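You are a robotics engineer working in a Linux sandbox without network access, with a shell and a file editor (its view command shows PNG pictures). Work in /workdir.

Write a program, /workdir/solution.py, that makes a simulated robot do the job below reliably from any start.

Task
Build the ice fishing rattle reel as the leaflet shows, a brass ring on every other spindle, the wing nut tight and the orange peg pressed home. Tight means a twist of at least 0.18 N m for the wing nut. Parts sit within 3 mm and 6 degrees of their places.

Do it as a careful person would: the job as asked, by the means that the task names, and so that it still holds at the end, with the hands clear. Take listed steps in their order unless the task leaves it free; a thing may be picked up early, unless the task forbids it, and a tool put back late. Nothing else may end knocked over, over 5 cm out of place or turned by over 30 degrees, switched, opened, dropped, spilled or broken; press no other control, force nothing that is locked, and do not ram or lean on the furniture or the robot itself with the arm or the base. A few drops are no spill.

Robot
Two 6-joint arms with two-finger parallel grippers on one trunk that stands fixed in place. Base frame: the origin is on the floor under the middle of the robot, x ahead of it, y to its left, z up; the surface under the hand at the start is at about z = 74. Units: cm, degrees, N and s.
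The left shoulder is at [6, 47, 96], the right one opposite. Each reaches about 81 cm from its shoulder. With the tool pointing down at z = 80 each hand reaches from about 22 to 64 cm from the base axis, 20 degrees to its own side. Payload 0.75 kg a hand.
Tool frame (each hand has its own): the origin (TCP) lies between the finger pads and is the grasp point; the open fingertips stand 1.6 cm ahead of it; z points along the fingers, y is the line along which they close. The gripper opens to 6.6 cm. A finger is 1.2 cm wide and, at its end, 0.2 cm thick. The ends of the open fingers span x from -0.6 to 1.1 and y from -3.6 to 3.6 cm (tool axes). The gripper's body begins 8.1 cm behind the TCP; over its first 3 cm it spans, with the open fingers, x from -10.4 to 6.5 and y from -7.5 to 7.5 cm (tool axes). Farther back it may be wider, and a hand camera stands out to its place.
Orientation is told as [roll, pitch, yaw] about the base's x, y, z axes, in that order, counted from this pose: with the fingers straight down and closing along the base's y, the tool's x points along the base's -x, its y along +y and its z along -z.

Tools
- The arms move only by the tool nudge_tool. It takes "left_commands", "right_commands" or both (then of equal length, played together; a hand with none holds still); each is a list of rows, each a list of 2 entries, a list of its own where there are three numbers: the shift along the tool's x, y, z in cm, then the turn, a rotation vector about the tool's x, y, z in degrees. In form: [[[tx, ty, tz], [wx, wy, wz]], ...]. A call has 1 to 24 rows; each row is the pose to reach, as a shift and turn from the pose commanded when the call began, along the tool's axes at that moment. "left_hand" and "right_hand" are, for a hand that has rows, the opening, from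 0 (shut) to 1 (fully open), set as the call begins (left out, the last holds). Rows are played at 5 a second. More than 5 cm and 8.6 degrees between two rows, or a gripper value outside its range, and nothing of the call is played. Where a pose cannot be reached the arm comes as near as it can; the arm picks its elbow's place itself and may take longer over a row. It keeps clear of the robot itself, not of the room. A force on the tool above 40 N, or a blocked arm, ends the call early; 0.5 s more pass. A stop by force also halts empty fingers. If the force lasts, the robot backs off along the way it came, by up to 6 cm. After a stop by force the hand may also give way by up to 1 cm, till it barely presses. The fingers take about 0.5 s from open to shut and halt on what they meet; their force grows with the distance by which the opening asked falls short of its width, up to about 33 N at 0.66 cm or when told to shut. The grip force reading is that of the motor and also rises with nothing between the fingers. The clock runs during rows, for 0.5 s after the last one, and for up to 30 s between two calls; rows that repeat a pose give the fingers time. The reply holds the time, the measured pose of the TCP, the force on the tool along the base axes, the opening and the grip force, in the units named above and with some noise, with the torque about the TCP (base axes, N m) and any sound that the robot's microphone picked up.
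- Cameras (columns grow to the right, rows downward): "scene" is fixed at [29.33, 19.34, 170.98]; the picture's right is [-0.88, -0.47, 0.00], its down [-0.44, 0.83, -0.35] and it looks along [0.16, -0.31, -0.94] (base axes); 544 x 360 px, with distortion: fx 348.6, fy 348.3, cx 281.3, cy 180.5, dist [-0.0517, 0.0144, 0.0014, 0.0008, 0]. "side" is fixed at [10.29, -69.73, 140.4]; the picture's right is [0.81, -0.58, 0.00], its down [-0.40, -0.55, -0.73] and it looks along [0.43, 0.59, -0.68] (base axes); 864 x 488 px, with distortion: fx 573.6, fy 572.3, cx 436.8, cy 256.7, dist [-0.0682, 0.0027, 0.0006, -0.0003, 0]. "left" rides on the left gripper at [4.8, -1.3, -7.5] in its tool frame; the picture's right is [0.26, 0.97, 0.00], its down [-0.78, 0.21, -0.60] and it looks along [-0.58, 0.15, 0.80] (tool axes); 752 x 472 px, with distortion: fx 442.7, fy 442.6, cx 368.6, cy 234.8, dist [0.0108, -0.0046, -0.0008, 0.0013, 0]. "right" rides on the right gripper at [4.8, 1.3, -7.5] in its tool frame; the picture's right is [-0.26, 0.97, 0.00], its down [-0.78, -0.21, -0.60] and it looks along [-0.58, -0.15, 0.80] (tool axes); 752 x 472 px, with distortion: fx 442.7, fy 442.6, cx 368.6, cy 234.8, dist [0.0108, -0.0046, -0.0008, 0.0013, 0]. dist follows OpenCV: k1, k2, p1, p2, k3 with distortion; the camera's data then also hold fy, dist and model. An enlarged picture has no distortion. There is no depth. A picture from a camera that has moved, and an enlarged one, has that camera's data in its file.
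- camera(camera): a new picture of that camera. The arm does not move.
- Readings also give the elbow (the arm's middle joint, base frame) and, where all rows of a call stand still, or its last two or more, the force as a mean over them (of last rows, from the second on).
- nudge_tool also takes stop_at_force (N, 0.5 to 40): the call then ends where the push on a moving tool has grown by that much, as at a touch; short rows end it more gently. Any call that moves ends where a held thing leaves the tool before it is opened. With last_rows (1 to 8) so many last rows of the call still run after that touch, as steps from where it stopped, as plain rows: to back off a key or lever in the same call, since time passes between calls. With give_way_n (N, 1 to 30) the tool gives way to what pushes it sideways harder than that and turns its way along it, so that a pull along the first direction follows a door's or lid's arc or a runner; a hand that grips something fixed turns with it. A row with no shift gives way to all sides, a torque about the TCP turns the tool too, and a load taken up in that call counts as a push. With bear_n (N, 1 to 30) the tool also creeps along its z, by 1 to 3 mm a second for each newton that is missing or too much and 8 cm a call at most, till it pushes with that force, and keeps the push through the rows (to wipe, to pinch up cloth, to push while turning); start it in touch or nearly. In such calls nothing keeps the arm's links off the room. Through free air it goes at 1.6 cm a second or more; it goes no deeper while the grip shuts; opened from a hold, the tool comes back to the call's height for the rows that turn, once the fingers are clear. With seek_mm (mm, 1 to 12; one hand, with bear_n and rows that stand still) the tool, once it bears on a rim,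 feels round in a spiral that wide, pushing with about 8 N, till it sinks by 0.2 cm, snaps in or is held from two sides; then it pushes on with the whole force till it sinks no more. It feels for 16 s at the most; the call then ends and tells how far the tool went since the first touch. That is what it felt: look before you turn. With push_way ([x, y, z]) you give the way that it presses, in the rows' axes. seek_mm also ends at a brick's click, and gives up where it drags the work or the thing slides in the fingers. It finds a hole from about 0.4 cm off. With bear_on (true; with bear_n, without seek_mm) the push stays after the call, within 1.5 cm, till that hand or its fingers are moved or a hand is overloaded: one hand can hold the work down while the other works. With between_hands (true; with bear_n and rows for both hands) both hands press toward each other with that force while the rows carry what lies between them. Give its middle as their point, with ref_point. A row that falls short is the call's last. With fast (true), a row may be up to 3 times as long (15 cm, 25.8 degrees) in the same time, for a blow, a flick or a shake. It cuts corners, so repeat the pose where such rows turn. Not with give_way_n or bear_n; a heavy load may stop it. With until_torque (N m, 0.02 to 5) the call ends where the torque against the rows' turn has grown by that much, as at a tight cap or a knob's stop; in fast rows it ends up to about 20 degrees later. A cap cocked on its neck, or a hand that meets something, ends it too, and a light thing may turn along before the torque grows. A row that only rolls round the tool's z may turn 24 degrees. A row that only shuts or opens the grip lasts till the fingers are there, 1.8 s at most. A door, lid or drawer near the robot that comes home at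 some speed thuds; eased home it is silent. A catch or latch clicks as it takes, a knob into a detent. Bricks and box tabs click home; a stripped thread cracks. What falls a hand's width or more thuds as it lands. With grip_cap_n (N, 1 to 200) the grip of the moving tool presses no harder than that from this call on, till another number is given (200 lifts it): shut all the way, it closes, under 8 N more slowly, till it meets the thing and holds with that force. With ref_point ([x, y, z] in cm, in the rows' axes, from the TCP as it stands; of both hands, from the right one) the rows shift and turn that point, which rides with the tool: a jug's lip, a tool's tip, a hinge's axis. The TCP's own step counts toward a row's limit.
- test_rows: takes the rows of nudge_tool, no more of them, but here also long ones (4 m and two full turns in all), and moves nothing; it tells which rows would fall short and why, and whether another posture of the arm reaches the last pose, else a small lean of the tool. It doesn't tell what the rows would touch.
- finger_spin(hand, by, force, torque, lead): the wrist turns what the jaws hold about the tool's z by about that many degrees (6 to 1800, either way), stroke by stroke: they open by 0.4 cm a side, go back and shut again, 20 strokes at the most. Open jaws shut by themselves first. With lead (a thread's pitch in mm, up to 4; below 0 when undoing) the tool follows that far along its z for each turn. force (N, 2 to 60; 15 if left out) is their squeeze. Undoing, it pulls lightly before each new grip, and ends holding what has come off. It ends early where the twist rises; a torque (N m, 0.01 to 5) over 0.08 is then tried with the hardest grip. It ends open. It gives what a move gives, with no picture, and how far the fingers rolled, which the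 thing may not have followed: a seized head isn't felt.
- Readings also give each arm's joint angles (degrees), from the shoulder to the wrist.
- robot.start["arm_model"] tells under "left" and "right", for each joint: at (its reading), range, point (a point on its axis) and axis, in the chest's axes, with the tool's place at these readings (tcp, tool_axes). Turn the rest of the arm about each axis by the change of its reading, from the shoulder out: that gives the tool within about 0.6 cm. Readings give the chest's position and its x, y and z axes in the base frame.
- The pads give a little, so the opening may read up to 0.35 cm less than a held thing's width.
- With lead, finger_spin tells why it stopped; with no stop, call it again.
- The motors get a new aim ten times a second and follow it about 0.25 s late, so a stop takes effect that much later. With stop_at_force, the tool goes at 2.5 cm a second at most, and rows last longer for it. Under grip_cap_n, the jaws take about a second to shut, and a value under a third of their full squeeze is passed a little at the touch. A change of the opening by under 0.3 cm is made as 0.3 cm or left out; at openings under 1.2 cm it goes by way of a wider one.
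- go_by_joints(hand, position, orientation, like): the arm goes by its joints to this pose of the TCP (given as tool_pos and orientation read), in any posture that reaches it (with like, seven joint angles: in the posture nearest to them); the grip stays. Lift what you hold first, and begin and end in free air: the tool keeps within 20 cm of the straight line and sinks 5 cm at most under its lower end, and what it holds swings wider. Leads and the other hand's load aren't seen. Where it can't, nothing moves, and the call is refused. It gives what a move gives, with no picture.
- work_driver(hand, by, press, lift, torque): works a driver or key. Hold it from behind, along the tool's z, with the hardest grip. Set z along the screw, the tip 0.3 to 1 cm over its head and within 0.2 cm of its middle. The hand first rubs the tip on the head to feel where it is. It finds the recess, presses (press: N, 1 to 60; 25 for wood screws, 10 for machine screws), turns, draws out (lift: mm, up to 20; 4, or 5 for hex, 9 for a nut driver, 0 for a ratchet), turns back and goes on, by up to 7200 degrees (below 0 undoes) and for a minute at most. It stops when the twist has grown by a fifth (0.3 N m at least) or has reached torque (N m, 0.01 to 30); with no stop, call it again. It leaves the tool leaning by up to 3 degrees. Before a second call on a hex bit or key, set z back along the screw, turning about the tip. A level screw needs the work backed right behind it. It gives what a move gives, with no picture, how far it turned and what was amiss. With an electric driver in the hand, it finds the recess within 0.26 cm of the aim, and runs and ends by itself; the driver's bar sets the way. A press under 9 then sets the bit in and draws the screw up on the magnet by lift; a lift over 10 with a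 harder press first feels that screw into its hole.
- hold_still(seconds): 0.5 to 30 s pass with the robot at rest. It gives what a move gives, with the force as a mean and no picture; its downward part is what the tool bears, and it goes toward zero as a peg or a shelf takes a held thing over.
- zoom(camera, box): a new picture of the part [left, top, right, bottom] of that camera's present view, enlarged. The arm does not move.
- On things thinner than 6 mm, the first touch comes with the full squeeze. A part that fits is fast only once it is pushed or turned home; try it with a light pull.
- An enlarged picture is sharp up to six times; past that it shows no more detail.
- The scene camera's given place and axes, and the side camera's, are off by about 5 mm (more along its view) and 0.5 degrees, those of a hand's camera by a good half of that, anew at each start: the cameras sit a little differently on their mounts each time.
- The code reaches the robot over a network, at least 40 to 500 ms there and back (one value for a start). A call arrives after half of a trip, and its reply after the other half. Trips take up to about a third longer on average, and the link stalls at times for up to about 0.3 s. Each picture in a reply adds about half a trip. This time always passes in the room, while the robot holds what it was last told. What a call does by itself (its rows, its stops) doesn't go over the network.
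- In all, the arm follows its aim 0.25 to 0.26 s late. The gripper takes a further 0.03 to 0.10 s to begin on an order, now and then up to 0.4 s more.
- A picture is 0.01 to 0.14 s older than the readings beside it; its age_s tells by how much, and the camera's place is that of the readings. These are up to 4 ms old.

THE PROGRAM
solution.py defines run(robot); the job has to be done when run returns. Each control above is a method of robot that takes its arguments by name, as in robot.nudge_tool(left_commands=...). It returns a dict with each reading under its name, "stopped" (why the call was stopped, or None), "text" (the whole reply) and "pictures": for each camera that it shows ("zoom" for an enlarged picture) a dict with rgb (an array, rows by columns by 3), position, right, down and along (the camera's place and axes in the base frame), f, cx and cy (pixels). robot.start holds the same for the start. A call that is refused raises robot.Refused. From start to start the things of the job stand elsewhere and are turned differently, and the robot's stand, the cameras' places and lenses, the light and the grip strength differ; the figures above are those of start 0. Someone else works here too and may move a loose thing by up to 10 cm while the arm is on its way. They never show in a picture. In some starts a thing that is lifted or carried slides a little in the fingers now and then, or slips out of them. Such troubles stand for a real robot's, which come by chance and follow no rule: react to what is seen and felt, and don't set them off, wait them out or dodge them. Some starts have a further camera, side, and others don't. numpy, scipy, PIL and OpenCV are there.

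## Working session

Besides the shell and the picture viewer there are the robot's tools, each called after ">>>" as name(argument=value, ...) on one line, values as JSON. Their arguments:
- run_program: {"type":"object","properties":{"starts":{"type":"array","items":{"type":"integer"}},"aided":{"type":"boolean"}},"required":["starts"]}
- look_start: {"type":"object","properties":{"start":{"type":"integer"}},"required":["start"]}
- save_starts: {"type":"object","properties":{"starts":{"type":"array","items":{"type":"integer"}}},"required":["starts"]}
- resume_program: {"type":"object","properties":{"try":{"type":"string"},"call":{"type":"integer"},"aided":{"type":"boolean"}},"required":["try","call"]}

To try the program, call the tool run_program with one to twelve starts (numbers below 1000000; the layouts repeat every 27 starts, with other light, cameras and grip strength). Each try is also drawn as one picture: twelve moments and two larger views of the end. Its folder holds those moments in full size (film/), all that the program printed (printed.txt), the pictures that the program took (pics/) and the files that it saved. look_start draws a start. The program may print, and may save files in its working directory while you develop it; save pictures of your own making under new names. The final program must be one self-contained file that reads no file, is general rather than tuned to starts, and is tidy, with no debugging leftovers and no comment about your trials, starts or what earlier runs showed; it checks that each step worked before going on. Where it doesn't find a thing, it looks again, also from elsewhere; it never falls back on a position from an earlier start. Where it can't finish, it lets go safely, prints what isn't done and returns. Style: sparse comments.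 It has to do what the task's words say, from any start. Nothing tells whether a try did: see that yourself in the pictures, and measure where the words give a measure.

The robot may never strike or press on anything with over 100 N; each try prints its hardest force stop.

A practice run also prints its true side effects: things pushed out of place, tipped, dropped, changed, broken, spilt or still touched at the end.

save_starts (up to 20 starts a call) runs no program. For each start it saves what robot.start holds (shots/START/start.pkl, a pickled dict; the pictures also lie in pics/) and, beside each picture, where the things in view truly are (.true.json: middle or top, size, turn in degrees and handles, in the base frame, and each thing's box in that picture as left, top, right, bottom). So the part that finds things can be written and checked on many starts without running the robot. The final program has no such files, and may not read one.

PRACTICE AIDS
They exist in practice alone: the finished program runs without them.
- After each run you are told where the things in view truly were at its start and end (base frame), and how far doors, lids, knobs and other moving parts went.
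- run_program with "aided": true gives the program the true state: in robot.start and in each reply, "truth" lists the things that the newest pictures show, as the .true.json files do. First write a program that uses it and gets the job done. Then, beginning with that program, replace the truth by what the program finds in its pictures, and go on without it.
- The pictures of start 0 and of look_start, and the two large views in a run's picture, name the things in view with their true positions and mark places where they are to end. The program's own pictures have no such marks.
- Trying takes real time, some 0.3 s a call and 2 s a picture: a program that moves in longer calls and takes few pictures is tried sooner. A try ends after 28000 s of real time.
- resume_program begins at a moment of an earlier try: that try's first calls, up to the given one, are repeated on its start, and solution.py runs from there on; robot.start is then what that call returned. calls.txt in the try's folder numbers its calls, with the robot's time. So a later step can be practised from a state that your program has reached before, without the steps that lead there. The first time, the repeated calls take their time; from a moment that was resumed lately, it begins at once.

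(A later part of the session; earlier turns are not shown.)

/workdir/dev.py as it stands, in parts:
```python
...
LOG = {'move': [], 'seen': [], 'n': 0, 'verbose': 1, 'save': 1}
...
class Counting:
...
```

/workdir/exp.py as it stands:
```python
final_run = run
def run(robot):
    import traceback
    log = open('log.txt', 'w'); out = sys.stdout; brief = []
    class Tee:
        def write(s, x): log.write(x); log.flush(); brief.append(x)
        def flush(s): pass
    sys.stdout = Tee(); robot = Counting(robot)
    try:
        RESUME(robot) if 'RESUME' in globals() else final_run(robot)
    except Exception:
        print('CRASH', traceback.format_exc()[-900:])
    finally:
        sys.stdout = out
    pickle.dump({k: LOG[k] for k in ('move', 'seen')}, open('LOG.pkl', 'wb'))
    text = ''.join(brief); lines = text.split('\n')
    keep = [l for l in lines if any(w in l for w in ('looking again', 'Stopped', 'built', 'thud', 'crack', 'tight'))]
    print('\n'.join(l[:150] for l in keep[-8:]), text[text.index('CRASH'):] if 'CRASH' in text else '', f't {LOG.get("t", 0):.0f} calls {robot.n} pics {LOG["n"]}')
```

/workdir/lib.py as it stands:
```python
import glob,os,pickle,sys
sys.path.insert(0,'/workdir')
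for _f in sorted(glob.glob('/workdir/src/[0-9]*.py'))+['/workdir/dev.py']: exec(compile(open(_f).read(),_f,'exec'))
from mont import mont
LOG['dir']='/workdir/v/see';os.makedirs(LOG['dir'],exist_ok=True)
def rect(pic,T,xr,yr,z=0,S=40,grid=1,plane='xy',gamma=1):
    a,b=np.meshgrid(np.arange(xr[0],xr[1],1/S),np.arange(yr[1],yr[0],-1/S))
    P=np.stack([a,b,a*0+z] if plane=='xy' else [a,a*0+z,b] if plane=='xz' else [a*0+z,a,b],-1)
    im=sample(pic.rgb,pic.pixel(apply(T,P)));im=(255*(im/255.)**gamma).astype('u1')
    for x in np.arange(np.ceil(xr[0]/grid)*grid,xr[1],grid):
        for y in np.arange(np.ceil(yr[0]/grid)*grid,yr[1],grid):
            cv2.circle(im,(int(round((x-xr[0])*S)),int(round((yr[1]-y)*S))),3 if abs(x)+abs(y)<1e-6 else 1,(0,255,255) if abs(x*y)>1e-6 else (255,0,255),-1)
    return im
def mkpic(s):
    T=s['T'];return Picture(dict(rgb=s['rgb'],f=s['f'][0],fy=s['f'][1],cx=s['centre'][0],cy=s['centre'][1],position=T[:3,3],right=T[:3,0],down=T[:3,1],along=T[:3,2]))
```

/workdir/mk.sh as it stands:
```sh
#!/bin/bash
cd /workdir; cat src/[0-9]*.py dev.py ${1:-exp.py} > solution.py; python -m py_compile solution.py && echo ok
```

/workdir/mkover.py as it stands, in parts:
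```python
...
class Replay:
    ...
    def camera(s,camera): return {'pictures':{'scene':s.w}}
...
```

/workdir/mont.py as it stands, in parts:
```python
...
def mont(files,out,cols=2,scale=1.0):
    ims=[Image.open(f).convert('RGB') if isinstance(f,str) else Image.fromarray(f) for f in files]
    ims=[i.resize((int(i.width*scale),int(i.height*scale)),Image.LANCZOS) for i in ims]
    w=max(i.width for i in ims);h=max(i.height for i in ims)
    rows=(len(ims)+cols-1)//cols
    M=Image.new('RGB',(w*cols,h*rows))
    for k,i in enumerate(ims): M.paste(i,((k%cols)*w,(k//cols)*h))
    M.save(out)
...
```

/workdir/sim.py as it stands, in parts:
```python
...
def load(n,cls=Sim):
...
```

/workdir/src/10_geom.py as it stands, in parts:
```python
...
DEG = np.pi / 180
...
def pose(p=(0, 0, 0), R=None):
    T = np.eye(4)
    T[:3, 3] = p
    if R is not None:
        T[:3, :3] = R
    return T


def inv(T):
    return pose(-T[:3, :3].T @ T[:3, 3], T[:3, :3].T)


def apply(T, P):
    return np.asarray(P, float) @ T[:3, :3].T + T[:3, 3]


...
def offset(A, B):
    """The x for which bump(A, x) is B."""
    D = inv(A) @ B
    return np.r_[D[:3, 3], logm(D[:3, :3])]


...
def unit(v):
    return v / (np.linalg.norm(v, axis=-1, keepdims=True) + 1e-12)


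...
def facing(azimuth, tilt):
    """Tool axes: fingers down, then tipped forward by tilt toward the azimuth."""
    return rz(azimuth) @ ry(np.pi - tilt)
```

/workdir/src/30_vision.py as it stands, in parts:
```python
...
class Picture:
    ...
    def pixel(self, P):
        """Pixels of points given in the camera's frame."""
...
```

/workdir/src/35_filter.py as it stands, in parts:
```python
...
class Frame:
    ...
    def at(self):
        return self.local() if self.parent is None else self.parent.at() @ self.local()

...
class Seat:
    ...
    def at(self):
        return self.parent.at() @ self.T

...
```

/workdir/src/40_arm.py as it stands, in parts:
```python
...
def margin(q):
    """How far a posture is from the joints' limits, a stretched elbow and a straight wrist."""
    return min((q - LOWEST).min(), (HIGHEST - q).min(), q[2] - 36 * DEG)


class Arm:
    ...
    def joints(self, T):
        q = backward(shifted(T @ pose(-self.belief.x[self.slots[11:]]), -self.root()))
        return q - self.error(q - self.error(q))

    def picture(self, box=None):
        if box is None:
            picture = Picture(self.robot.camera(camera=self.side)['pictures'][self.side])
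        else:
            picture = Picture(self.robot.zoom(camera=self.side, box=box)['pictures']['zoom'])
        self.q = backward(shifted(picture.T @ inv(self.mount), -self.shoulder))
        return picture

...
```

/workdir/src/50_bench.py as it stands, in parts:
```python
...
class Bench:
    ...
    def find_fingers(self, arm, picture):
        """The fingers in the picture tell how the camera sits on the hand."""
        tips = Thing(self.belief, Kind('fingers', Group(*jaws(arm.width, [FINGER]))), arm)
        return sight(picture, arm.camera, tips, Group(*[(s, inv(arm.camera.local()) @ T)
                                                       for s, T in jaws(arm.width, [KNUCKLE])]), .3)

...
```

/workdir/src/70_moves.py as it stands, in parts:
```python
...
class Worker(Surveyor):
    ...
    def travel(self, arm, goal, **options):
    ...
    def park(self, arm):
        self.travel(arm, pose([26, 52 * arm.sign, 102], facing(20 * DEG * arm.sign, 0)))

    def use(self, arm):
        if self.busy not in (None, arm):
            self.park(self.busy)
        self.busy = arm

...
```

>>> run_program(starts=[54,28,29])

```text
start 54: the program ran to its end; ended at 983 s after 436 calls; force stops 0; side effects: none; picture: runs/040_start54/film.png
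truly, at the start (base frame, cm): reel arm middle [47.4, -9.6, 80.5], turned -82.0 degrees; nylon spacer middle [42.9, 7.4, 74.6], turned 10.0 degrees; reel disc middle [46.1, 21.3, 75.2], turned -91.0 degrees; reel disc middle [61.9, 16.7, 75.2], turned 3.0 degrees; hub sleeve middle [33.1, 9.2, 75.6], turned -179.0 degrees; cage spindle middle [55.8, -26.4, 78.5], turned -95.0 degrees; cage spindle middle [60.2, -26.8, 78.5], turned -95.0 degrees; cage spindle middle [55.4, -30.4, 78.5], turned -95.0 degrees; cage spindle middle [59.8, -30.8, 78.5], turned -95.0 degrees; cage spindle middle [55.1, -34.4, 78.5], turned -95.0 degrees; cage spindle middle [59.5, -34.8, 78.5], turned -95.0 degrees; rattle ring middle [59.5, -18.3, 74.6], turned 106.0 degrees; rattle ring middle [65.8, -13.3, 74.6], turned -169.0 degrees; rattle ring middle [64.9, -23.7, 74.6], turned 8.0 degrees; drag washer middle [36.2, -14.8, 76.2], turned -91.0 degrees; steel collar middle [36.2, -19.3, 76.2], turned -91.0 degrees
truly, at the end (base frame, cm): reel arm middle [30.8, 2.3, 80.5], turned -91.0 degrees; nylon spacer middle [30.9, 8.1, 76.6], turned -22.0 degrees; reel disc middle [30.9, 8.1, 78.4], turned -48.0 degrees; reel disc middle [45.5, 28.0, 75.2], turned 19.0 degrees; hub sleeve middle [30.9, 8.1, 81.2], turned 160.0 degrees; cage spindle middle [27.9, 11.3, 80.5], turned -63.0 degrees; cage spindle middle [29.9, 3.5, 80.6], turned -50.0 degrees; cage spindle middle [35.2, 9.0, 80.5], turned -48.0 degrees; cage spindle middle [26.6, 7.1, 80.5], turned -48.0 degrees; cage spindle middle [32.2, 12.3, 80.5], turned -78.0 degrees; cage spindle middle [33.8, 4.8, 80.5], turned -32.0 degrees; rattle ring middle [32.3, 12.3, 78.8], turned 148.0 degrees; rattle ring middle [33.7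, 4.8, 78.8], turned -97.0 degrees; rattle ring middle [26.6, 7.1, 78.8], turned 35.0 degrees; drag washer middle [36.2, -14.8, 76.2], turned -91.0 degrees; steel collar middle [36.2, -19.3, 76.2], turned -91.0 degrees
the reel is not where it was; looking again
the reel is not where it was; looking again
the reel is not where it was; looking again
the reel is not where it was; looking again
the reel is not where it was; looking again
the reel is not where it was; looking again
the reel is not where it was; looking again
Stopped: too many attempts have failed. Not done: disc, washer, collar, wing nut, peg  t 976 calls 436 pics 71

start 28: the program ran to its end; ended at 468 s after 213 calls; force stops 0; side effects: none; picture: runs/040_start28/film.png
truly, at the start (base frame, cm): reel arm middle [37.4, 7.7, 80.5], turned -89.0 degrees; nylon spacer middle [51.0, 4.9, 74.6], turned -113.0 degrees; reel disc middle [31.4, 37.6, 75.2], turned -91.0 degrees; reel disc middle [58.1, 31.9, 75.2], turned -109.0 degrees; hub sleeve middle [25.1, 25.3, 75.6], turned -19.0 degrees; cage spindle middle [33.7, -10.5, 78.5], turned -83.0 degrees; cage spindle middle [38.1, -10.0, 78.5], turned -83.0 degrees; cage spindle middle [34.2, -14.5, 78.5], turned -83.0 degrees; cage spindle middle [38.6, -13.9, 78.5], turned -83.0 degrees; cage spindle middle [34.7, -18.5, 78.5], turned -83.0 degrees; cage spindle middle [39.1, -17.9, 78.5], turned -83.0 degrees; rattle ring middle [50.8, -31.6, 74.6], turned -158.0 degrees; rattle ring middle [24.4, 13.5, 74.6], turned -116.0 degrees; rattle ring middle [54.8, -4.5, 74.6], turned 34.0 degrees; drag washer middle [26.3, -10.7, 76.2], turned -91.0 degrees; steel collar middle [26.3, -15.2, 76.2], turned -91.0 degrees
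truly, at the end (base frame, cm): reel arm middle [31.1, 2.3, 80.5], turned -126.0 degrees; nylon spacer middle [34.6, 7.0, 76.6], turned 179.0 degrees; reel disc middle [43.4, 41.8, 75.2], turned 21.0 degrees; reel disc middle [57.2, 33.7, 75.2], turned 0.0 degrees; hub sleeve middle [25.1, 25.3, 75.6], turned -19.0 degrees; cage spindle middle [33.7, -10.5, 78.5], turned -83.0 degrees; cage spindle middle [38.1, -10.0, 78.5], turned -83.0 degrees; cage spindle middle [34.2, -14.5, 78.5], turned -83.0 degrees; cage spindle middle [38.6, -13.9, 78.5], turned -83.0 degrees; cage spindle middle [34.7, -18.5, 78.5], turned -83.0 degrees; cage spindle middle [39.1, -17.9, 78.5], turned -83.0 degrees; rattle ring middle [50.8, -31.6, 74.6], turned -158.0 degrees; rattle ring middle [24.4, 13.5, 74.6], turned -116.0 degrees; rattle ring middle [54.8, -4.5, 74.6], turned 34.0 degrees; drag washer middle [26.3, -10.7, 76.2], turned -91.0 degrees; steel collar middle [26.3, -15.2, 76.2], turned -91.0 degrees
the reel is not where it was; looking again
the reel is not where it was; looking again
the reel is not where it was; looking again
the reel is not where it was; looking again
the reel is not where it was; looking again
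the reel is not where it was; looking again
Stopped: too many attempts have failed. Not done: disc, sleeve, spindle, ring, disc, washer, collar, wing nut, peg  t 462 calls 213 pics 28

start 29: the program ran to its end; ended at 476 s after 274 calls; force stops 0; side effects: none; picture: runs/040_start29/film.png
truly, at the start (base frame, cm): reel arm middle [51.6, 0.0, 80.5], turned 133.0 degrees; nylon spacer middle [27.4, -4.0, 74.6], turned 52.0 degrees; reel disc middle [38.5, 28.0, 75.2], turned -166.0 degrees; reel disc middle [58.1, 23.8, 75.2], turned 53.0 degrees; hub sleeve middle [26.2, 5.7, 75.6], turned -154.0 degrees; cage spindle middle [45.5, -21.8, 78.5], turned -77.0 degrees; cage spindle middle [49.7, -20.8, 78.5], turned -77.0 degrees; cage spindle middle [46.4, -25.7, 78.5], turned -77.0 degrees; cage spindle middle [50.7, -24.7, 78.5], turned -77.0 degrees; cage spindle middle [47.3, -29.6, 78.5], turned -77.0 degrees; cage spindle middle [51.6, -28.6, 78.5], turned -77.0 degrees; rattle ring middle [26.5, -21.9, 74.6], turned -177.0 degrees; rattle ring middle [63.9, -15.3, 74.6], turned 134.0 degrees; rattle ring middle [32.6, 2.8, 74.6], turned 68.0 degrees; drag washer middle [35.0, -19.7, 76.2], turned -83.0 degrees; steel collar middle [35.6, -24.2, 76.2], turned -83.0 degrees
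truly, at the end (base frame, cm): reel arm middle [40.6, -2.0, 80.5], turned 101.0 degrees; nylon spacer middle [41.7, -7.8, 76.6], turned 122.0 degrees; reel disc middle [38.5, 28.0, 75.2], turned -166.0 degrees; reel disc middle [51.3, 16.6, 75.2], turned 57.0 degrees; hub sleeve middle [26.2, 5.7, 75.6], turned -154.0 degrees; cage spindle middle [45.5, -21.8, 78.5], turned -77.0 degrees; cage spindle middle [49.7, -20.8, 78.5], turned -77.0 degrees; cage spindle middle [46.4, -25.7, 78.5], turned -77.0 degrees; cage spindle middle [50.7, -24.7, 78.5], turned -77.0 degrees; cage spindle middle [47.3, -29.6, 78.5], turned -77.0 degrees; cage spindle middle [51.6, -28.6, 78.5], turned -77.0 degrees; rattle ring middle [26.5, -21.9, 74.6], turned -177.0 degrees; rattle ring middle [63.9, -15.3, 74.6], turned 134.0 degrees; rattle ring middle [32.6, 2.8, 74.6], turned 68.0 degrees; drag washer middle [35.0, -19.7, 76.2], turned -83.0 degrees; steel collar middle [35.6, -24.2, 76.2], turned -83.0 degrees
the fingers did not close on the spacer; looking again
the reel is not where it was; looking again
the reel is not where it was; looking again
the reel is not where it was; looking again
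the reel is not where it was; looking again
the reel is not where it was; looking again
the reel is not where it was; looking again
Stopped: too many attempts have failed. Not done: disc, sleeve, spindle, ring, disc, washer, collar, wing nut, peg  t 474 calls 274 pics 30
```

```bash
cd /workdir && ls runs/040_start54 | head -20; cat runs/040_start54/log.txt | head -120
```

```text
LOG.pkl
calls.txt
ck_13.pkl
ck_156.pkl
ck_170.pkl
ck_184.pkl
ck_201.pkl
ck_214.pkl
ck_227.pkl
ck_23.pkl
ck_240.pkl
ck_253.pkl
ck_266.pkl
ck_280.pkl
ck_297.pkl
ck_48.pkl
ck_66.pkl
film
film.png
log.txt
STOCK lost: []
== call 13 t 10 pic 2 calibrate 
== call 23 t 60 pic 6 settle_reel 
SITE [31.  8.] -97 from [46.34 -3.72] -82 cost 3.8
SHIFT sleeve (33,9) l tilt 10 w 2.6 drop 0 cost 0.3 to [47. 38.]
  reel in hand: lift 5.4 lean 0.7 [30.92  7.81 79.21]
== call 48 t 129 pic 11 mount 
MOUNT spacer (43,8) r tilt 35 w 2.2 drop 1 cost 1.1
  enter spacer 0 0.12
  seated spacer [-0.02 -0.    0.06] [ 0.14 -0.24  0.  ]
== call 66 t 172 pic 16 mount disc
MOUNT disc (46,21) l tilt 10 w 3 drop 1.2 cost 1.0
the reel is not where it was; looking again
STOCK lost: []
MOUNT disc (45,24) l tilt 10 w 3 drop 1.2 cost 1.0
the reel is not where it was; looking again
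STOCK lost: []
MOUNT disc (45,24) l tilt 10 w 3 drop 1.2 cost 1.0
the reel is not where it was; looking again
STOCK lost: []
MOUNT disc (45,24) l tilt 20 w 3 drop 1.2 cost 1.1
  enter disc 0 0.08
  seated disc [-0.02 -0.03 -0.02] [ 0.07 -0.13 -1.37]
== call 156 t 360 pic 27 mount sleeve
MOUNT sleeve (47,38) l tilt 10 w 2.6 drop 0.1 cost 0.1
  enter sleeve 0 0.05
  seated sleeve [-0.04 -0.   -0.01] [ 0.24 -0.05 -0.  ]
== call 170 t 392 pic 30 mount spindle
MOUNT spindle (55,-35) r tilt 28 w 1.4 drop 0 cost 1.5
  enter spindle 0 -0.03
  seated spindle [-0. -0.  0.] [-0.14  0.01 -0.  ]
== call 184 t 428 pic 33 mount spindle
MOUNT spindle (55,-31) r tilt 35 w 1.4 drop 0 cost 0.9
  enter spindle 0 0.15
  seated spindle [ 0.   -0.   -0.02] [0.27 0.08 0.  ]
== call 201 t 471 pic 38 mount spindle
MOUNT spindle (56,-27) r tilt 28 w 1.4 drop 0 cost 0.6
  enter spindle 0 -0.07
  seated spindle [-0.01 -0.   -0.03] [ 0.19  0.05 -0.  ]
== call 214 t 503 pic 41 mount spindle
MOUNT spindle (59,-35) r tilt 20 w 1.4 drop 0 cost 0.0
  enter spindle 0 0.13
  seated spindle [-0.02  0.   -0.01] [ 0.17 -0.08 -0.  ]
== call 227 t 535 pic 44 mount spindle
MOUNT spindle (59,-31) r tilt 20 w 1.4 drop 0 cost 0.0
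  enter spindle 0 0.08
  seated spindle [ 0.02  0.01 -0.02] [ 0.17  0.23 -0.  ]
== call 240 t 567 pic 47 mount spindle
MOUNT spindle (60,-27) r tilt 10 w 1.4 drop 0 cost 0.0
  enter spindle 0 0.07
  seated spindle [ 0.02  0.01 -0.05] [0.14 0.29 0.  ]
== call 253 t 598 pic 50 mount ring
MOUNT ring (59,-18) r tilt 28 w 2.3 drop 3 cost 2.2
  enter ring 0 0.11
  seated ring [0.   0.05 0.1 ] [-0.53  0.18 -0.  ]
== call 266 t 630 pic 53 mount ring
MOUNT ring (65,-13) r tilt 35 w 2.3 drop 1 cost 1.6
  enter ring 0 0.03
  [56] seen spindle share 0.86 odd 16.7 [ 0.07  0.07 -0.04] [-0.08  0.18 -0.71]
  seated ring [ 0.01  0.09 -0.06] [-1.41 -0.7   0.  ]
== call 280 t 665 pic 56 mount ring
MOUNT ring (64,-24) r tilt 28 w 2.3 drop 1 cost 0.7
  enter ring 0 0.0
  seated ring [ 0.01 -0.02  0.04] [-0.15  0.1  -0.  ]
== call 297 t 702 pic 59 mount disc
MOUNT disc (62,17) l tilt 28 w 3 drop 0 cost 0.6
the reel is not where it was; looking again
STOCK lost: []
MOUNT disc (44,28) l tilt 10 w 3 drop 0 cost 0.3
the reel is not where it was; looking again
STOCK lost: []
MOUNT disc (45,28) l tilt 10 w 3 drop 0 cost 0.4
the reel is not where it was; looking again
STOCK lost: []
MOUNT disc (45,28) l tilt 10 w 3 drop 0 cost 0.4
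the reel is not where it was; looking again
STOCK lost: []
MOUNT disc (45,28) l tilt 0 w 3 drop 0 cost 0.4
the reel is not where it was; looking again
STOCK lost: []
MOUNT disc (45,28) l tilt 10 w 3 drop 0 cost 0.5
the reel is not where it was; looking again
STOCK lost: []
Stopped: too many attempts have failed. Not done: disc, washer, collar, wing nut, peg
```

```bash
cd /workdir && head -50 runs/040_start28/log.txt; echo ------; head -60 runs/040_start29/log.txt; cat mont.py
```

```text
STOCK lost: []
== call 13 t 10 pic 2 calibrate 
== call 22 t 55 pic 6 settle_reel 
SITE [33.82  7.  ] -133 from [36.66 13.66] -88 cost 4.4
SHIFT peg (49,1) l tilt -120 w 1.6 drop 0 cost 2.9 to [42.82 28.  ]
  reel in hand: lift 3.0 lean 0.8 [33.82  7.26 76.74]
== call 49 t 143 pic 11 mount 
MOUNT spacer (50,5) l tilt 35 w 2.2 drop 1 cost 1.4
  enter spacer 0 0.72
  enter spacer 1 0.76
  enter spacer 2 0.15
  seated spacer [-0.01  0.02  0.06] [-0.07 -0.46  0.  ]
== call 74 t 196 pic 16 mount disc
MOUNT disc (30,38) l tilt 20 w 3 drop 1.2 cost 1.2
the reel is not where it was; looking again
STOCK lost: []
MOUNT disc (57,32) l tilt 20 w 3 drop 1.2 cost 0.9
the reel is not where it was; looking again
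STOCK lost: []
MOUNT disc (56,34) l tilt 20 w 3 drop 1.2 cost 0.9
the reel is not where it was; looking again
STOCK lost: []
MOUNT disc (57,34) l tilt 10 w 3 drop 1.2 cost 1.0
the reel is not where it was; looking again
STOCK lost: []
MOUNT disc (57,34) l tilt 20 w 3 drop 1.2 cost 1.0
the reel is not where it was; looking again
STOCK lost: []
MOUNT disc (57,34) l tilt 20 w 3 drop 1.2 cost 1.1
the reel is not where it was; looking again
STOCK lost: []
Stopped: too many attempts have failed. Not done: disc, sleeve, spindle, ring, disc, washer, collar, wing nut, peg
------
STOCK lost: []
== call 15 t 9 pic 2 calibrate 
== call 24 t 46 pic 6 settle_reel 
SITE [41.82 -8.  ] 102 from [55.39 -4.83] 132 cost 2.9
SHIFT peg (32,-3) l tilt 106 w 1.6 drop 0 cost 1.6 to [47.82 40.  ]
  land [-0.09 -0.21 -0.2 ]
  reel in hand: lift 3.0 lean 0.5 [42.42 -8.28 76.5 ]
== call 52 t 133 pic 11 mount 
MOUNT spacer (27,-4) l tilt 35 w 2.2 drop 1 cost 1.4
  [12] MISS spacer share 0.00 odd 0.0
  [12] MISS spacer share 0.04 odd 2.1
  land [-2.33  0.82  4.79]
  land [-2.01  0.84  4.72]
  land [-1.92  0.58  4.71]
the fingers did not close on the spacer; looking again
STOCK lost: []
MOUNT spacer (27,-4) l tilt 35 w 2.2 drop 1 cost 1.4
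  [14] MISS spacer share 0.00 odd 0.0
  [14] MISS spacer share 0.00 odd 0.0
  land [-2.77 -0.24  4.74]
  land [-2.55 -0.06  4.82]
  land [-2.38  0.03  4.73]
the fingers did not close on the spacer; looking again
STOCK lost: []
MOUNT spacer (27,-4) l tilt 35 w 2.2 drop 1 cost 1.4
  land [ 0.66  0.26 -0.11]
  land [ 0.28  0.02 -0.09]
  enter spacer 0 -0.47
  seated spacer [ 0.01 -0.    0.07] [-0.24  0.55 -0.  ]
== call 122 t 257 pic 18 mount disc
MOUNT disc (58,23) l tilt 28 w 3 drop 0.6 cost 0.6
the reel is not where it was; looking again
STOCK lost: []
MOUNT disc (51,16) l tilt 28 w 3 drop 0.6 cost 1.0
the reel is not where it was; looking again
STOCK lost: []
MOUNT disc (52,16) l tilt 28 w 3 drop 0.6 cost 1.0
the reel is not where it was; looking again
STOCK lost: []
MOUNT disc (51,16) l tilt 35 w 3 drop 0.1 cost 1.0
the reel is not where it was; looking again
STOCK lost: []
MOUNT disc (51,17) l tilt 28 w 3 drop 0.6 cost 1.1
the reel is not where it was; looking again
STOCK lost: []
MOUNT disc (52,16) l tilt 35 w 3 drop 0.1 cost 1.1
the reel is not where it was; looking again
STOCK lost: []
Stopped: too many attempts have failed. Not done: disc, sleeve, spindle, ring, disc, washer, collar, wing nut, peg
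import sys
from PIL import Image
def mont(files,out,cols=2,scale=1.0):
    ims=[Image.open(f).convert('RGB') if isinstance(f,str) else Image.fromarray(f) for f in files]
    ims=[i.resize((int(i.width*scale),int(i.height*scale)),Image.LANCZOS) for i in ims]
    w=max(i.width for i in ims);h=max(i.height for i in ims)
    rows=(len(ims)+cols-1)//cols
    M=Image.new('RGB',(w*cols,h*rows))
    for k,i in enumerate(ims): M.paste(i,((k%cols)*w,(k//cols)*h))
    M.save(out)
if __name__=='__main__':
    mont(sys.argv[4:],sys.argv[1],int(sys.argv[2]),float(sys.argv[3]))
```

```bash
cd /workdir && R=runs/040_start54; python mont.py v/a.jpg 3 0.6 $R/see018.jpg $R/see025.jpg $R/see026.jpg $R/see061.jpg $R/see063.jpg runs/040_start29/see012.jpg; grep -n -i "disc" exp_1to9.py src_ctx4/*job* | head -30
```

```text
exp_1to9.py:33:    disc=th['disc'][0]
exp_1to9.py:34:    mount(b,disc,base,at_height(3.2),9.8,[.1,.6,1.2],[base],np.pi/3);b.cage=disc
exp_1to9.py:35:    mount(b,th['sleeve'][0],base,at_height(5.6),7.4,[.1,1,2],[base,disc])
exp_1to9.py:38:        mount(b,s,disc,pose(HOLES[k]+.1*UP),.9,[0],[base,disc])
exp_1to9.py:41:        mount(b,r,disc,pose(HOLES[2*k]+UP),4.6,[.3,1,2,3],[disc,th['spindle'][2*k]])
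exp_1to9.py:43:    d2=th['disc'][1]
exp_1to9.py:44:    mount(b,d2,disc,at_height(5.6),4.2,[0],[base,disc],np.pi/3)grep: src_ctx4/*job*: No such file or directory
```

View /workdir/v/a.jpg

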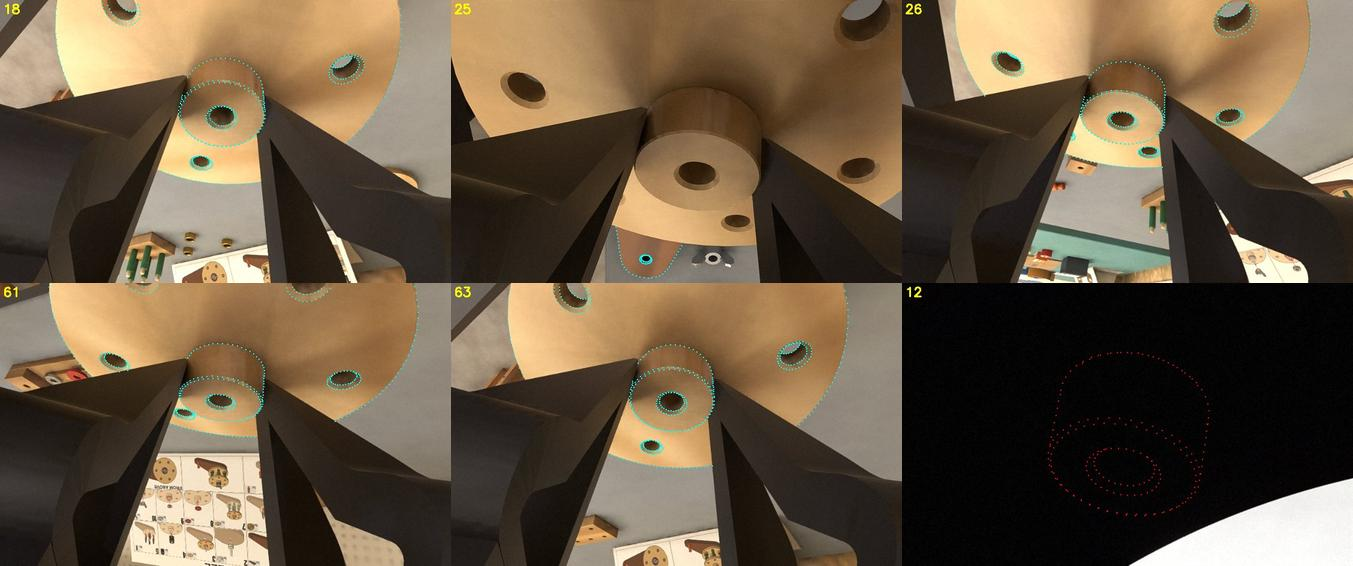

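```bash
cd /workdir && R=runs/040_start29; sed -n 52,64p $R/calls.txt | cut -c1-260; ls $R/film $R/pics | head -40; python - <<'EOF'
from lib import *
L=pickle.load(open('runs/040_start29/LOG.pkl','rb'))
for m in L['move']:
    if 133<m['t']<260: print(m['side'],m['t'],m['n'],'goal',m['goal']/DEG,'short',(m['goal']-m['q'])/DEG)
EOF
```

```text
52 133.1 s zoom
53 140.2 s nudge_tool
54 145.6 s nudge_tool
55 146.9 s nudge_tool
56 147.0 s zoom
57 152.2 s nudge_tool
58 152.3 s zoom
59 157.6 s nudge_tool
60 158.6 s nudge_tool
61 160.9 s nudge_tool
62 163.3 s nudge_tool
63 164.7 s nudge_tool
64 166.1 s nudge_tool
runs/040_start29/film:
00_0s.png
01_33s.png
02_81s.png
03_105s.png
04_133s.png
05_171s.png
06_199s.png
07_240s.png
08_288s.png
09_344s.png
10_418s.png
11_476s.png

runs/040_start29/pics:
000_left.json
000_left.png
000_right.json
000_right.png
000_scene.json
000_scene.png
000_side.json
000_side.png
006_scene.json
006_scene.png
007_zoom.json
007_zoom.png
008_zoom.json
008_zoom.png
009_zoom.json
009_zoom.png
010_zoom.json
010_zoom.png
011_zoom.json
011_zoom.png
012_zoom.json
012_zoom.png
013_zoom.json
013_zoom.png
014_zoom.json
right 140.2 15 goal [-14.71 -28.72 124.88   2.15  83.59   6.2 ] short [-0.01  0.14 -0.01 -0.22  0.19 -0.23]
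left 146.9 24 goal [-78.    35.43  97.58  48.59  34.54 -88.07] short [ 0.07  1.02  0.04  1.74 -0.81 -1.97]
left 152.2 21 goal [-66.11  37.15  70.99  -2.85  72.76   1.81] short [ 0.    0.49  0.86  0.04 -1.33 -0.27]
left 157.6 22 goal [-78.05  35.45  97.47  48.6   34.58 -88.17] short [ 0.04  0.97  0.21  2.   -0.78 -2.43]
left 158.6 7 goal [-75.36  43.43  91.53  51.18  31.8  -89.02] short [ 2.57  8.04 -4.26  4.65 -3.65 -4.11]
left 160.9 8 goal [-75.18  44.02  90.77  50.95  31.79 -88.61] short [ 2.35  8.41 -4.64  4.94 -3.72 -4.44]
left 163.3 8 goal [-75.    44.62  90.    50.72  31.79 -88.18] short [ 2.4   8.76 -4.99  4.78 -3.4  -4.52]
left 172.8 22 goal [ 15.32 -29.63 125.66  -2.81  84.84  -4.26] short [ -4.08   2.82   8.36  -0.4  -11.4   -3.9 ]
left 186.9 26 goal [ -81.81   46.58   74.97   37.77   61.61 -102.59] short [ 0.1   0.86 -0.09  0.3  -0.5  -1.09]
left 193.6 24 goal [-66.13  37.16  70.88  -2.82  72.81   1.71] short [-0.12  0.02  1.17  0.07 -1.51 -0.16]
left 200.2 25 goal [ -81.82   46.6    74.93   37.77   61.61 -102.62] short [-0.06  0.89 -0.24  0.37 -0.31 -0.63]
left 201.1 8 goal [ -78.68   52.12   72.87   39.7    57.28 -103.02] short [ 2.97  6.19 -1.91  2.21 -4.25 -1.76]
left 203.3 8 goal [ -78.44   52.22   73.12   39.9    56.89 -103.13] short [ 3.05  6.53 -2.09  2.02 -4.57 -1.54]
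left 205.5 8 goal [ -78.22   52.47   73.05   40.02   56.63 -103.12] short [ 2.96  6.94 -2.54  2.34 -4.31 -1.19]
left 215.4 22 goal [ 15.29 -29.68 125.66  -2.81  84.85  -4.31] short [ -2.19   4.56   7.39  -0.14 -12.2   -1.77]
left 230.6 25 goal [-51.58  40.32  87.62 -48.8   47.93  99.6 ] short [-0.05 -0.58 -0.2  -0.13  0.55  0.31]
left 232.8 6 goal [-54.61  46.98  83.69 -51.03  44.44 100.09] short [-0.73 -0.19  0.17 -0.04 -0.05 -0.03]
left 234.7 6 goal [-54.89  46.91  83.71 -51.02  44.31  99.83] short [-0.44 -0.19  0.09 -0.04  0.25  0.65]
left 236.9 7 goal [-55.04  46.75  83.94 -51.1   44.18  99.8 ] short [-0.34 -0.16 -0.07 -0.12  0.22 -0.09]
left 239.9 4 goal [-54.75  44.95  84.3  -50.13  45.05  98.31] short [-0.01 -0.49  0.08 -0.07 -0.09 -0.06]
left 245.3 23 goal [-57.59  41.1   62.59   5.47  43.39 -12.5 ] short [-0.12 -0.68  0.23 -0.24  0.32  0.12]
left 247.0 3 goal [-57.57  42.09  63.95   5.8   41.26 -13.02] short [-0.   -0.3  -0.44 -0.29  0.82  0.9 ]
left 248.4 3 goal [-57.59  42.9   65.12   6.19  39.3  -13.53] short [-0.04 -0.27 -0.48 -0.23  0.81  0.09]
left 251.2 10 goal [-57.58  49.85  67.67   8.75  29.93 -16.6 ] short [ 0.03 -0.08 -0.53 -0.33  0.82  0.06]
left 252.5 3 goal [-57.58  51.35  67.67   9.33  28.47 -17.26] short [-0.04 -0.29 -0.04 -0.07  0.36  0.14]
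left 257.3 12 goal [-55.73  39.56  70.01  -2.87  51.51   1.8 ] short [-0.11 -0.57  0.39  0.41  0.01 -0.42]
```

```bash
cd /workdir && R=runs/040_start29; python mont.py v/a.jpg 2 1 $R/film/00_0s.png $R/pics/000_scene.png $R/film/06_199s.png $R/pics/000_side.png; python -c "
from PIL import Image
print(Image.open('v/a.jpg').size)"
```

```text
(1728, 976)
```

View /workdir/v/a.jpg

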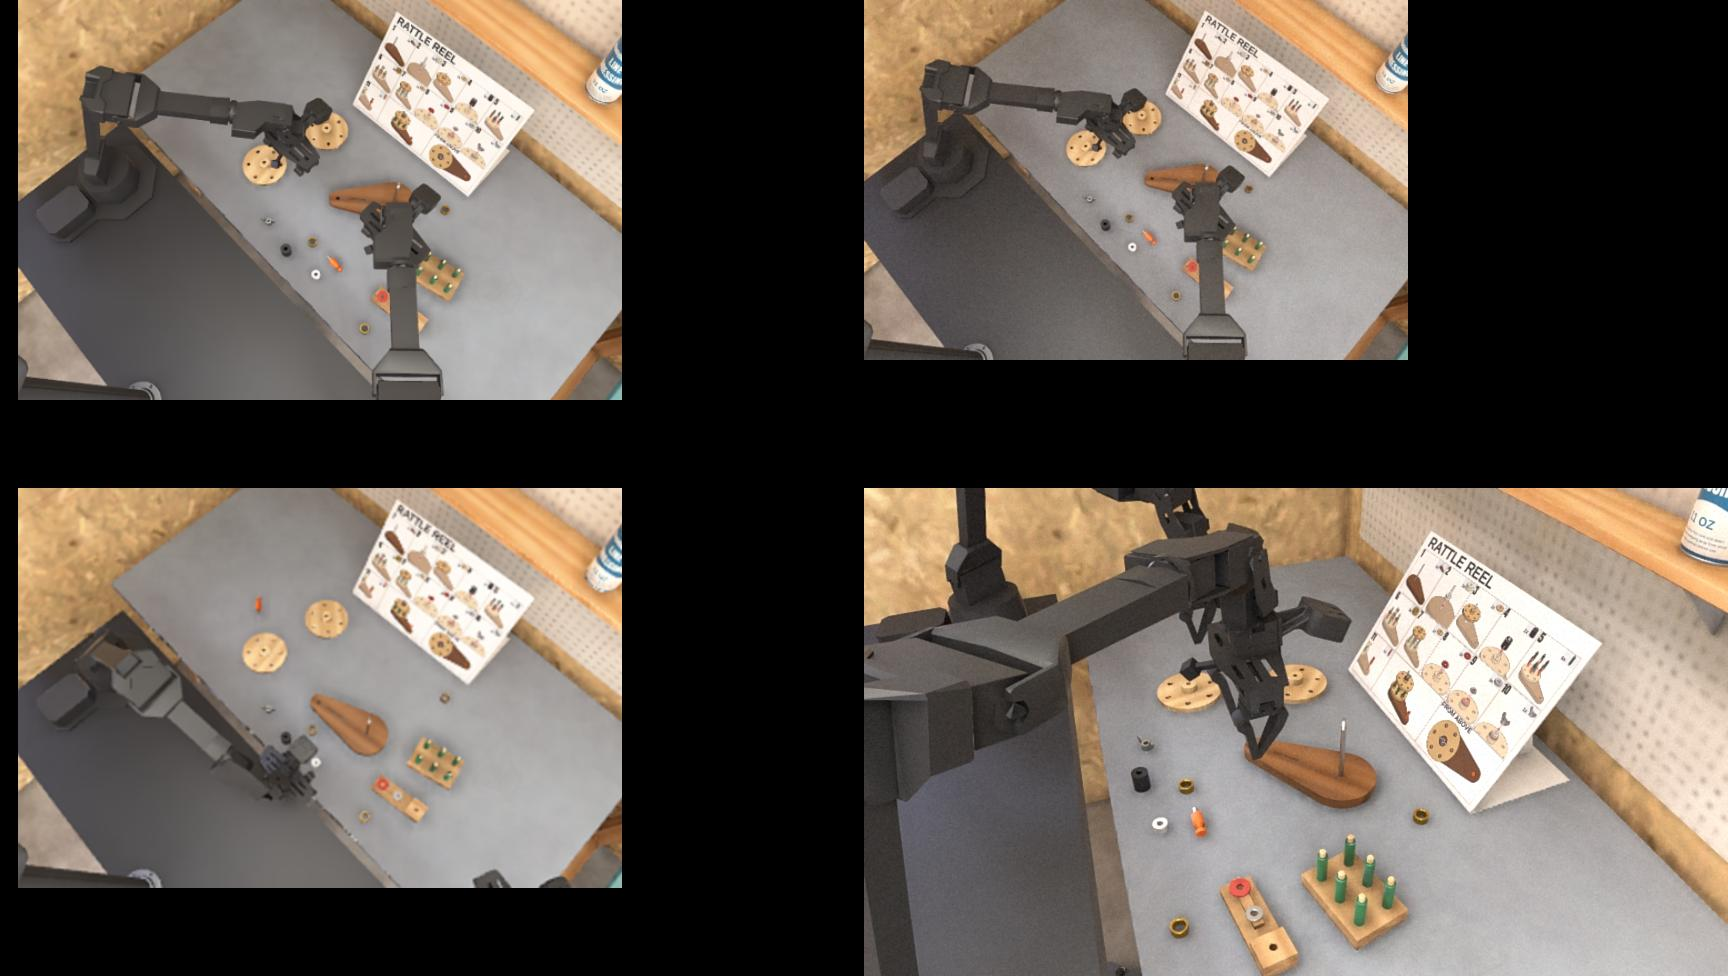

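```bash
cd /workdir && cp exp.py exp_full.py && cat > exp_p.py <<'EOF'
def run(robot):
    robot=Counting(robot);b=Worker(robot);LOG['save']=0
    for a in b.arms:
        b.find_fingers(a,a.first);b.park(a)
    out=[]
    for arm,p,az,t in ((b.arms[1],[42,-12,96],100,40),(b.arms[1],[45,-20,88],135,50),(b.arms[0],[42,12,96],-100,40),(b.arms[0],[48,30,88],-140,50)):
        b.use(arm)
        T=pose(p,facing(az*DEG,t*DEG));print(margin(arm.joints(T))/DEG)
        for t2 in (t,t-10,t-20,t-30):
            T=pose(p,facing(az*DEG,t2*DEG))
            if margin(arm.joints(T))>0: break
        b.travel(arm,T)
        pic=arm.picture();out.append(dict(rgb=pic.rgb,T=arm.camera.at(),f=pic.f,centre=pic.centre,dist=pic.dist))
    b.use(None)
    for c in ('scene','side'):
        pic=Picture(robot.camera(camera=c)['pictures'][c]);out.append(dict(rgb=pic.rgb,T=pic.T,f=pic.f,centre=pic.centre,dist=pic.dist))
    pickle.dump(out,open('pl.pkl','wb'))
    arm=b.arms[0]
    for p,az,t in (([27,-4,76],-20,35),([24,10,78],-20,0),([20,10,82],-20,0),([15,10,90],-60,0),([15,10,86],-60,0)):
        x=offset(arm.aim,pose(p,facing(az*DEG,t*DEG)))
        print(robot.test_rows(left_commands=[[x[:3].tolist(),(x[3:]/DEG).tolist()]])['text'][:400])
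EOF
./mk.sh exp_p.py
```

```text
ok
```

>>> run_program(starts=[29])

```text
start 29: the program ran to its end; ended at 39 s after 23 calls; force stops 0; side effects: none; picture: runs/041_start29/film.png
truly, at the start (base frame, cm): reel arm middle [51.6, 0.0, 80.5], turned 133.0 degrees; nylon spacer middle [27.4, -4.0, 74.6], turned 52.0 degrees; reel disc middle [38.5, 28.0, 75.2], turned -166.0 degrees; reel disc middle [58.1, 23.8, 75.2], turned 53.0 degrees; hub sleeve middle [26.2, 5.7, 75.6], turned -154.0 degrees; cage spindle middle [45.5, -21.8, 78.5], turned -77.0 degrees; cage spindle middle [49.7, -20.8, 78.5], turned -77.0 degrees; cage spindle middle [46.4, -25.7, 78.5], turned -77.0 degrees; cage spindle middle [50.7, -24.7, 78.5], turned -77.0 degrees; cage spindle middle [47.3, -29.6, 78.5], turned -77.0 degrees; cage spindle middle [51.6, -28.6, 78.5], turned -77.0 degrees; rattle ring middle [26.5, -21.9, 74.6], turned -177.0 degrees; rattle ring middle [63.9, -15.3, 74.6], turned 134.0 degrees; rattle ring middle [32.6, 2.8, 74.6], turned 68.0 degrees; drag washer middle [35.0, -19.7, 76.2], turned -83.0 degrees; steel collar middle [35.6, -24.2, 76.2], turned -83.0 degrees
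truly, at the end (base frame, cm): reel arm middle [51.6, 0.0, 80.5], turned 133.0 degrees; nylon spacer middle [27.4, -4.0, 74.6], turned 52.0 degrees; reel disc middle [38.5, 28.0, 75.2], turned -166.0 degrees; reel disc middle [58.1, 23.8, 75.2], turned 53.0 degrees; hub sleeve middle [26.2, 5.7, 75.6], turned -154.0 degrees; cage spindle middle [45.5, -21.8, 78.5], turned -77.0 degrees; cage spindle middle [49.7, -20.8, 78.5], turned -77.0 degrees; cage spindle middle [46.4, -25.7, 78.5], turned -77.0 degrees; cage spindle middle [50.7, -24.7, 78.5], turned -77.0 degrees; cage spindle middle [47.3, -29.6, 78.5], turned -77.0 degrees; cage spindle middle [51.6, -28.6, 78.5], turned -77.0 degrees; rattle ring middle [26.5, -21.9, 74.6], turned -177.0 degrees; rattle ring middle [63.9, -15.3, 74.6], turned 134.0 degrees; rattle ring middle [32.6, 2.8, 74.6], turned 68.0 degrees; drag washer middle [35.0, -19.7, 76.2], turned -83.0 degrees; steel collar middle [35.6, -24.2, 76.2], turned -83.0 degrees
47.17493115811784
23.9300299286773
47.17493115811784
15.616342209051457
left hand would fall short: row 1 (row 1: the arm would meet the robot's body; short by 9.4 cm and 8.0 degrees; no clear posture reaches the last pose from here; it does with the tool turned by [-5.0, 13.0, -6.0] degrees about the base axes)
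every row is in reach
left hand would fall short: row 1 (row 1: the arm would meet the robot's body; short by 2.6 cm and 2.0 degrees; no clear posture reaches the last pose from here)
every row is in reach
every row is in reach
```

```bash
cd /workdir && python - <<'EOF'
from lib import *
P=pickle.load(open('runs/041_start29/pl.pkl','rb'))
ims=[]
for s in P:
    pic=mkpic(s);pic.dist=s['dist'];im=(255*(pic.rgb/255.)**.6).astype('u1');print(pic.T[:3,3])
    for (x,z,c) in ((21,84,(255,0,0)),(20,74,(0,255,255))):
        Q=apply(inv(pic.T),[[x,y,z] for y in range(-60,61,3)])
        for u,v in pic.pixel(Q[Q[:,2]>3]): cv2.circle(im,(int(u),int(v)),2,c,-1)
    ims.append(im)
mont(ims[:4]+ims[4:],'v/a.jpg',2,.85)
EOF
```

```text
[ 41.88 -20.53  98.46]
[ 50.13 -27.32  88.8 ]
[42.28 20.81 98.36]
[54.11 37.02 88.68]
[  7.06 -30.04 203.88]
[ 25.9  -66.61 140.31]
```

View /workdir/v/a.jpg

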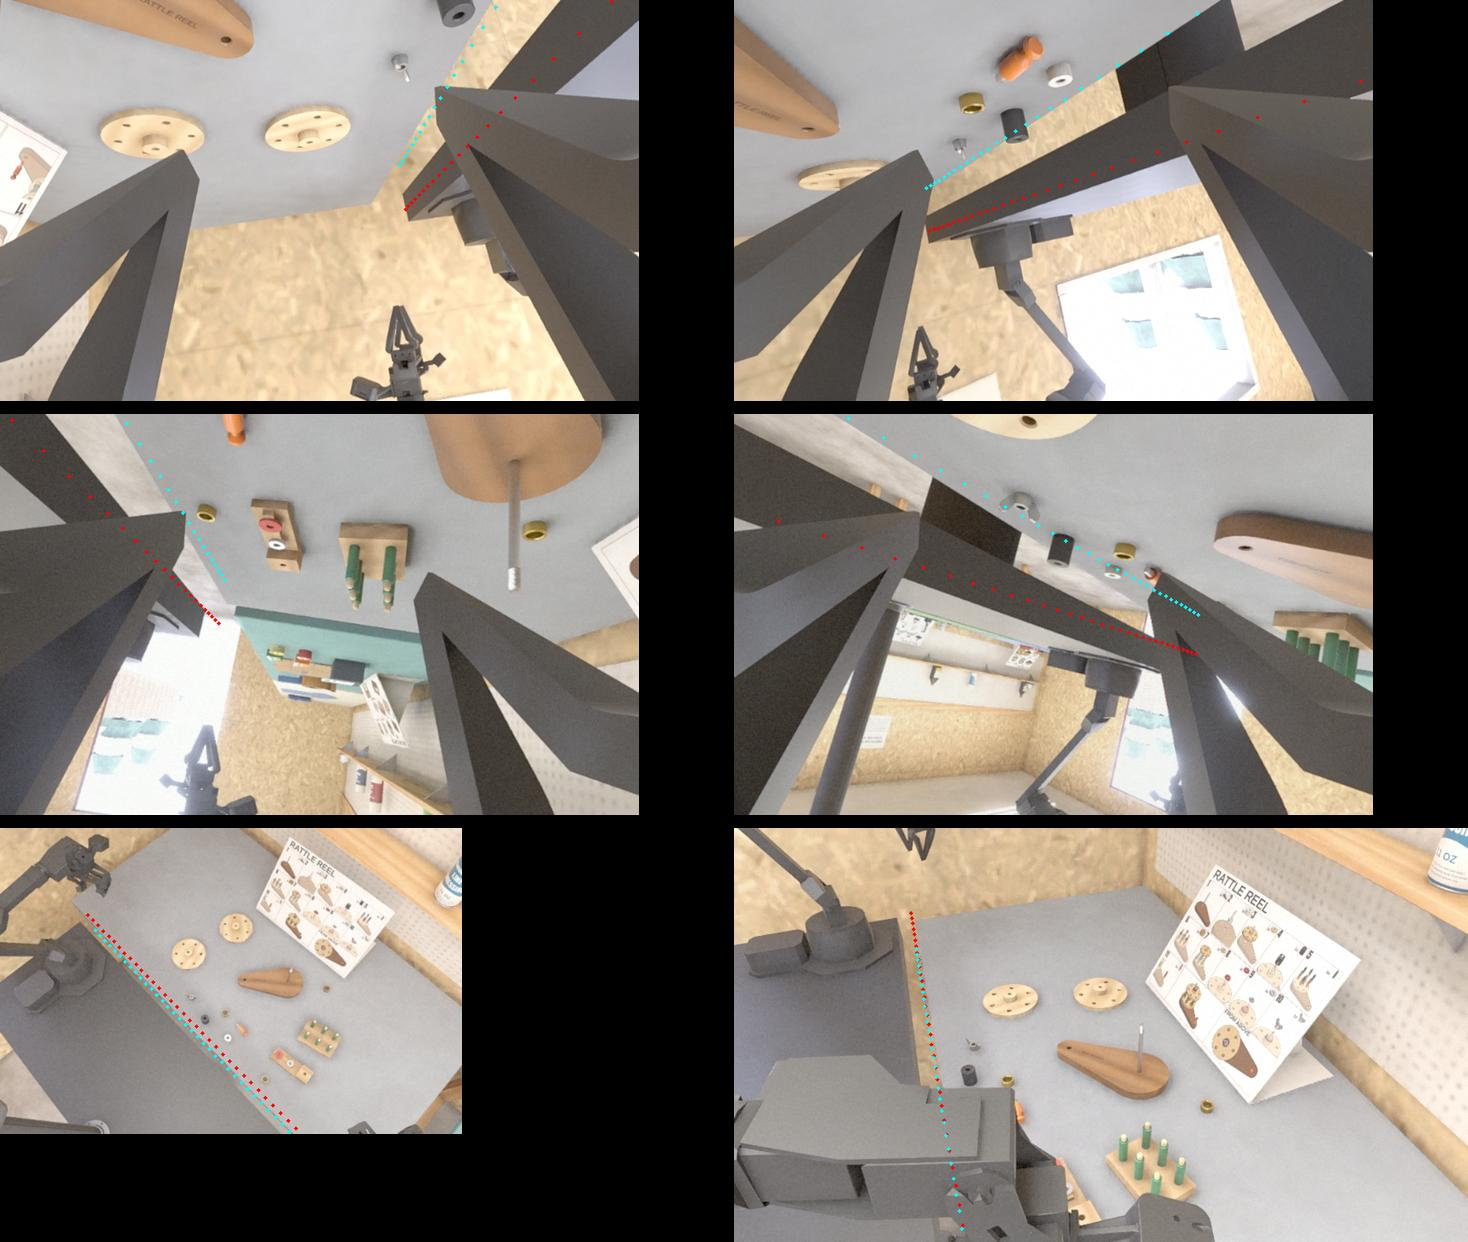

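```bash
cd /workdir && python - <<'EOF'
from lib import *
P=pickle.load(open('runs/041_start29/pl.pkl','rb'))
def rays(k,pts):
    s=P[k];o=np.array([(k%2)*734.4,(k//2)*414.8]);out=[]
    for p in pts:
        uv=(np.array(p)-o)/.85
        K=np.array([[s['f'][0],0,s['centre'][0]],[0,s['f'][1],s['centre'][1]],[0,0,1]])
        u=cv2.undistortPoints(uv[None,None],K,np.array(s['dist']))[0,0]
        out.append((s['T'][:3,3],s['T'][:3,:3]@np.r_[u,1]))
    return out
def tri(R):
    A=[];b=[]
    for o,d in R:
        n=unit(np.array([d[2],-d[0]]));A.append(n);b.append(n@o[[0,2]])
    x=np.linalg.lstsq(np.array(A),np.array(b),rcond=None)[0];print(x,np.array(A)@x-b,[round((o+d*(x[1]-o[2])/d[2])[1]) for o,d in R])
tri(rays(0,[(639,47),(565,97),(409,221)])+rays(1,[(1195,154),(928,241)])+rays(2,[(0,476),(72,541)])+rays(3,[(905,581),(1158,672)])+rays(4,[(83,922),(290,1133)])+rays(5,[(895,920),(912,1075)]))
tri(rays(0,[(556,0),(403,194)])+rays(1,[(1325,22),(928,217)])+rays(2,[(50,415),(140,515)])+rays(3,[(790,460),(1145,620)]))
EOF
```

```text
[18.26 86.35] [ 0.1   0.6   1.01  1.51  0.46  0.15 -0.59  0.93 -3.67 -0.12  0.69 -0.96 -0.72] [2, 8, 62, -15, 56, -3, -14, 24, 180, 58, -38, 53, -3]
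[19.66 79.76] [ 0.39  0.12  0.49 -0.57 -0.46 -0.17  0.69 -0.49] [5, 64, -20, 70, -5, -20, 31, -36]
```

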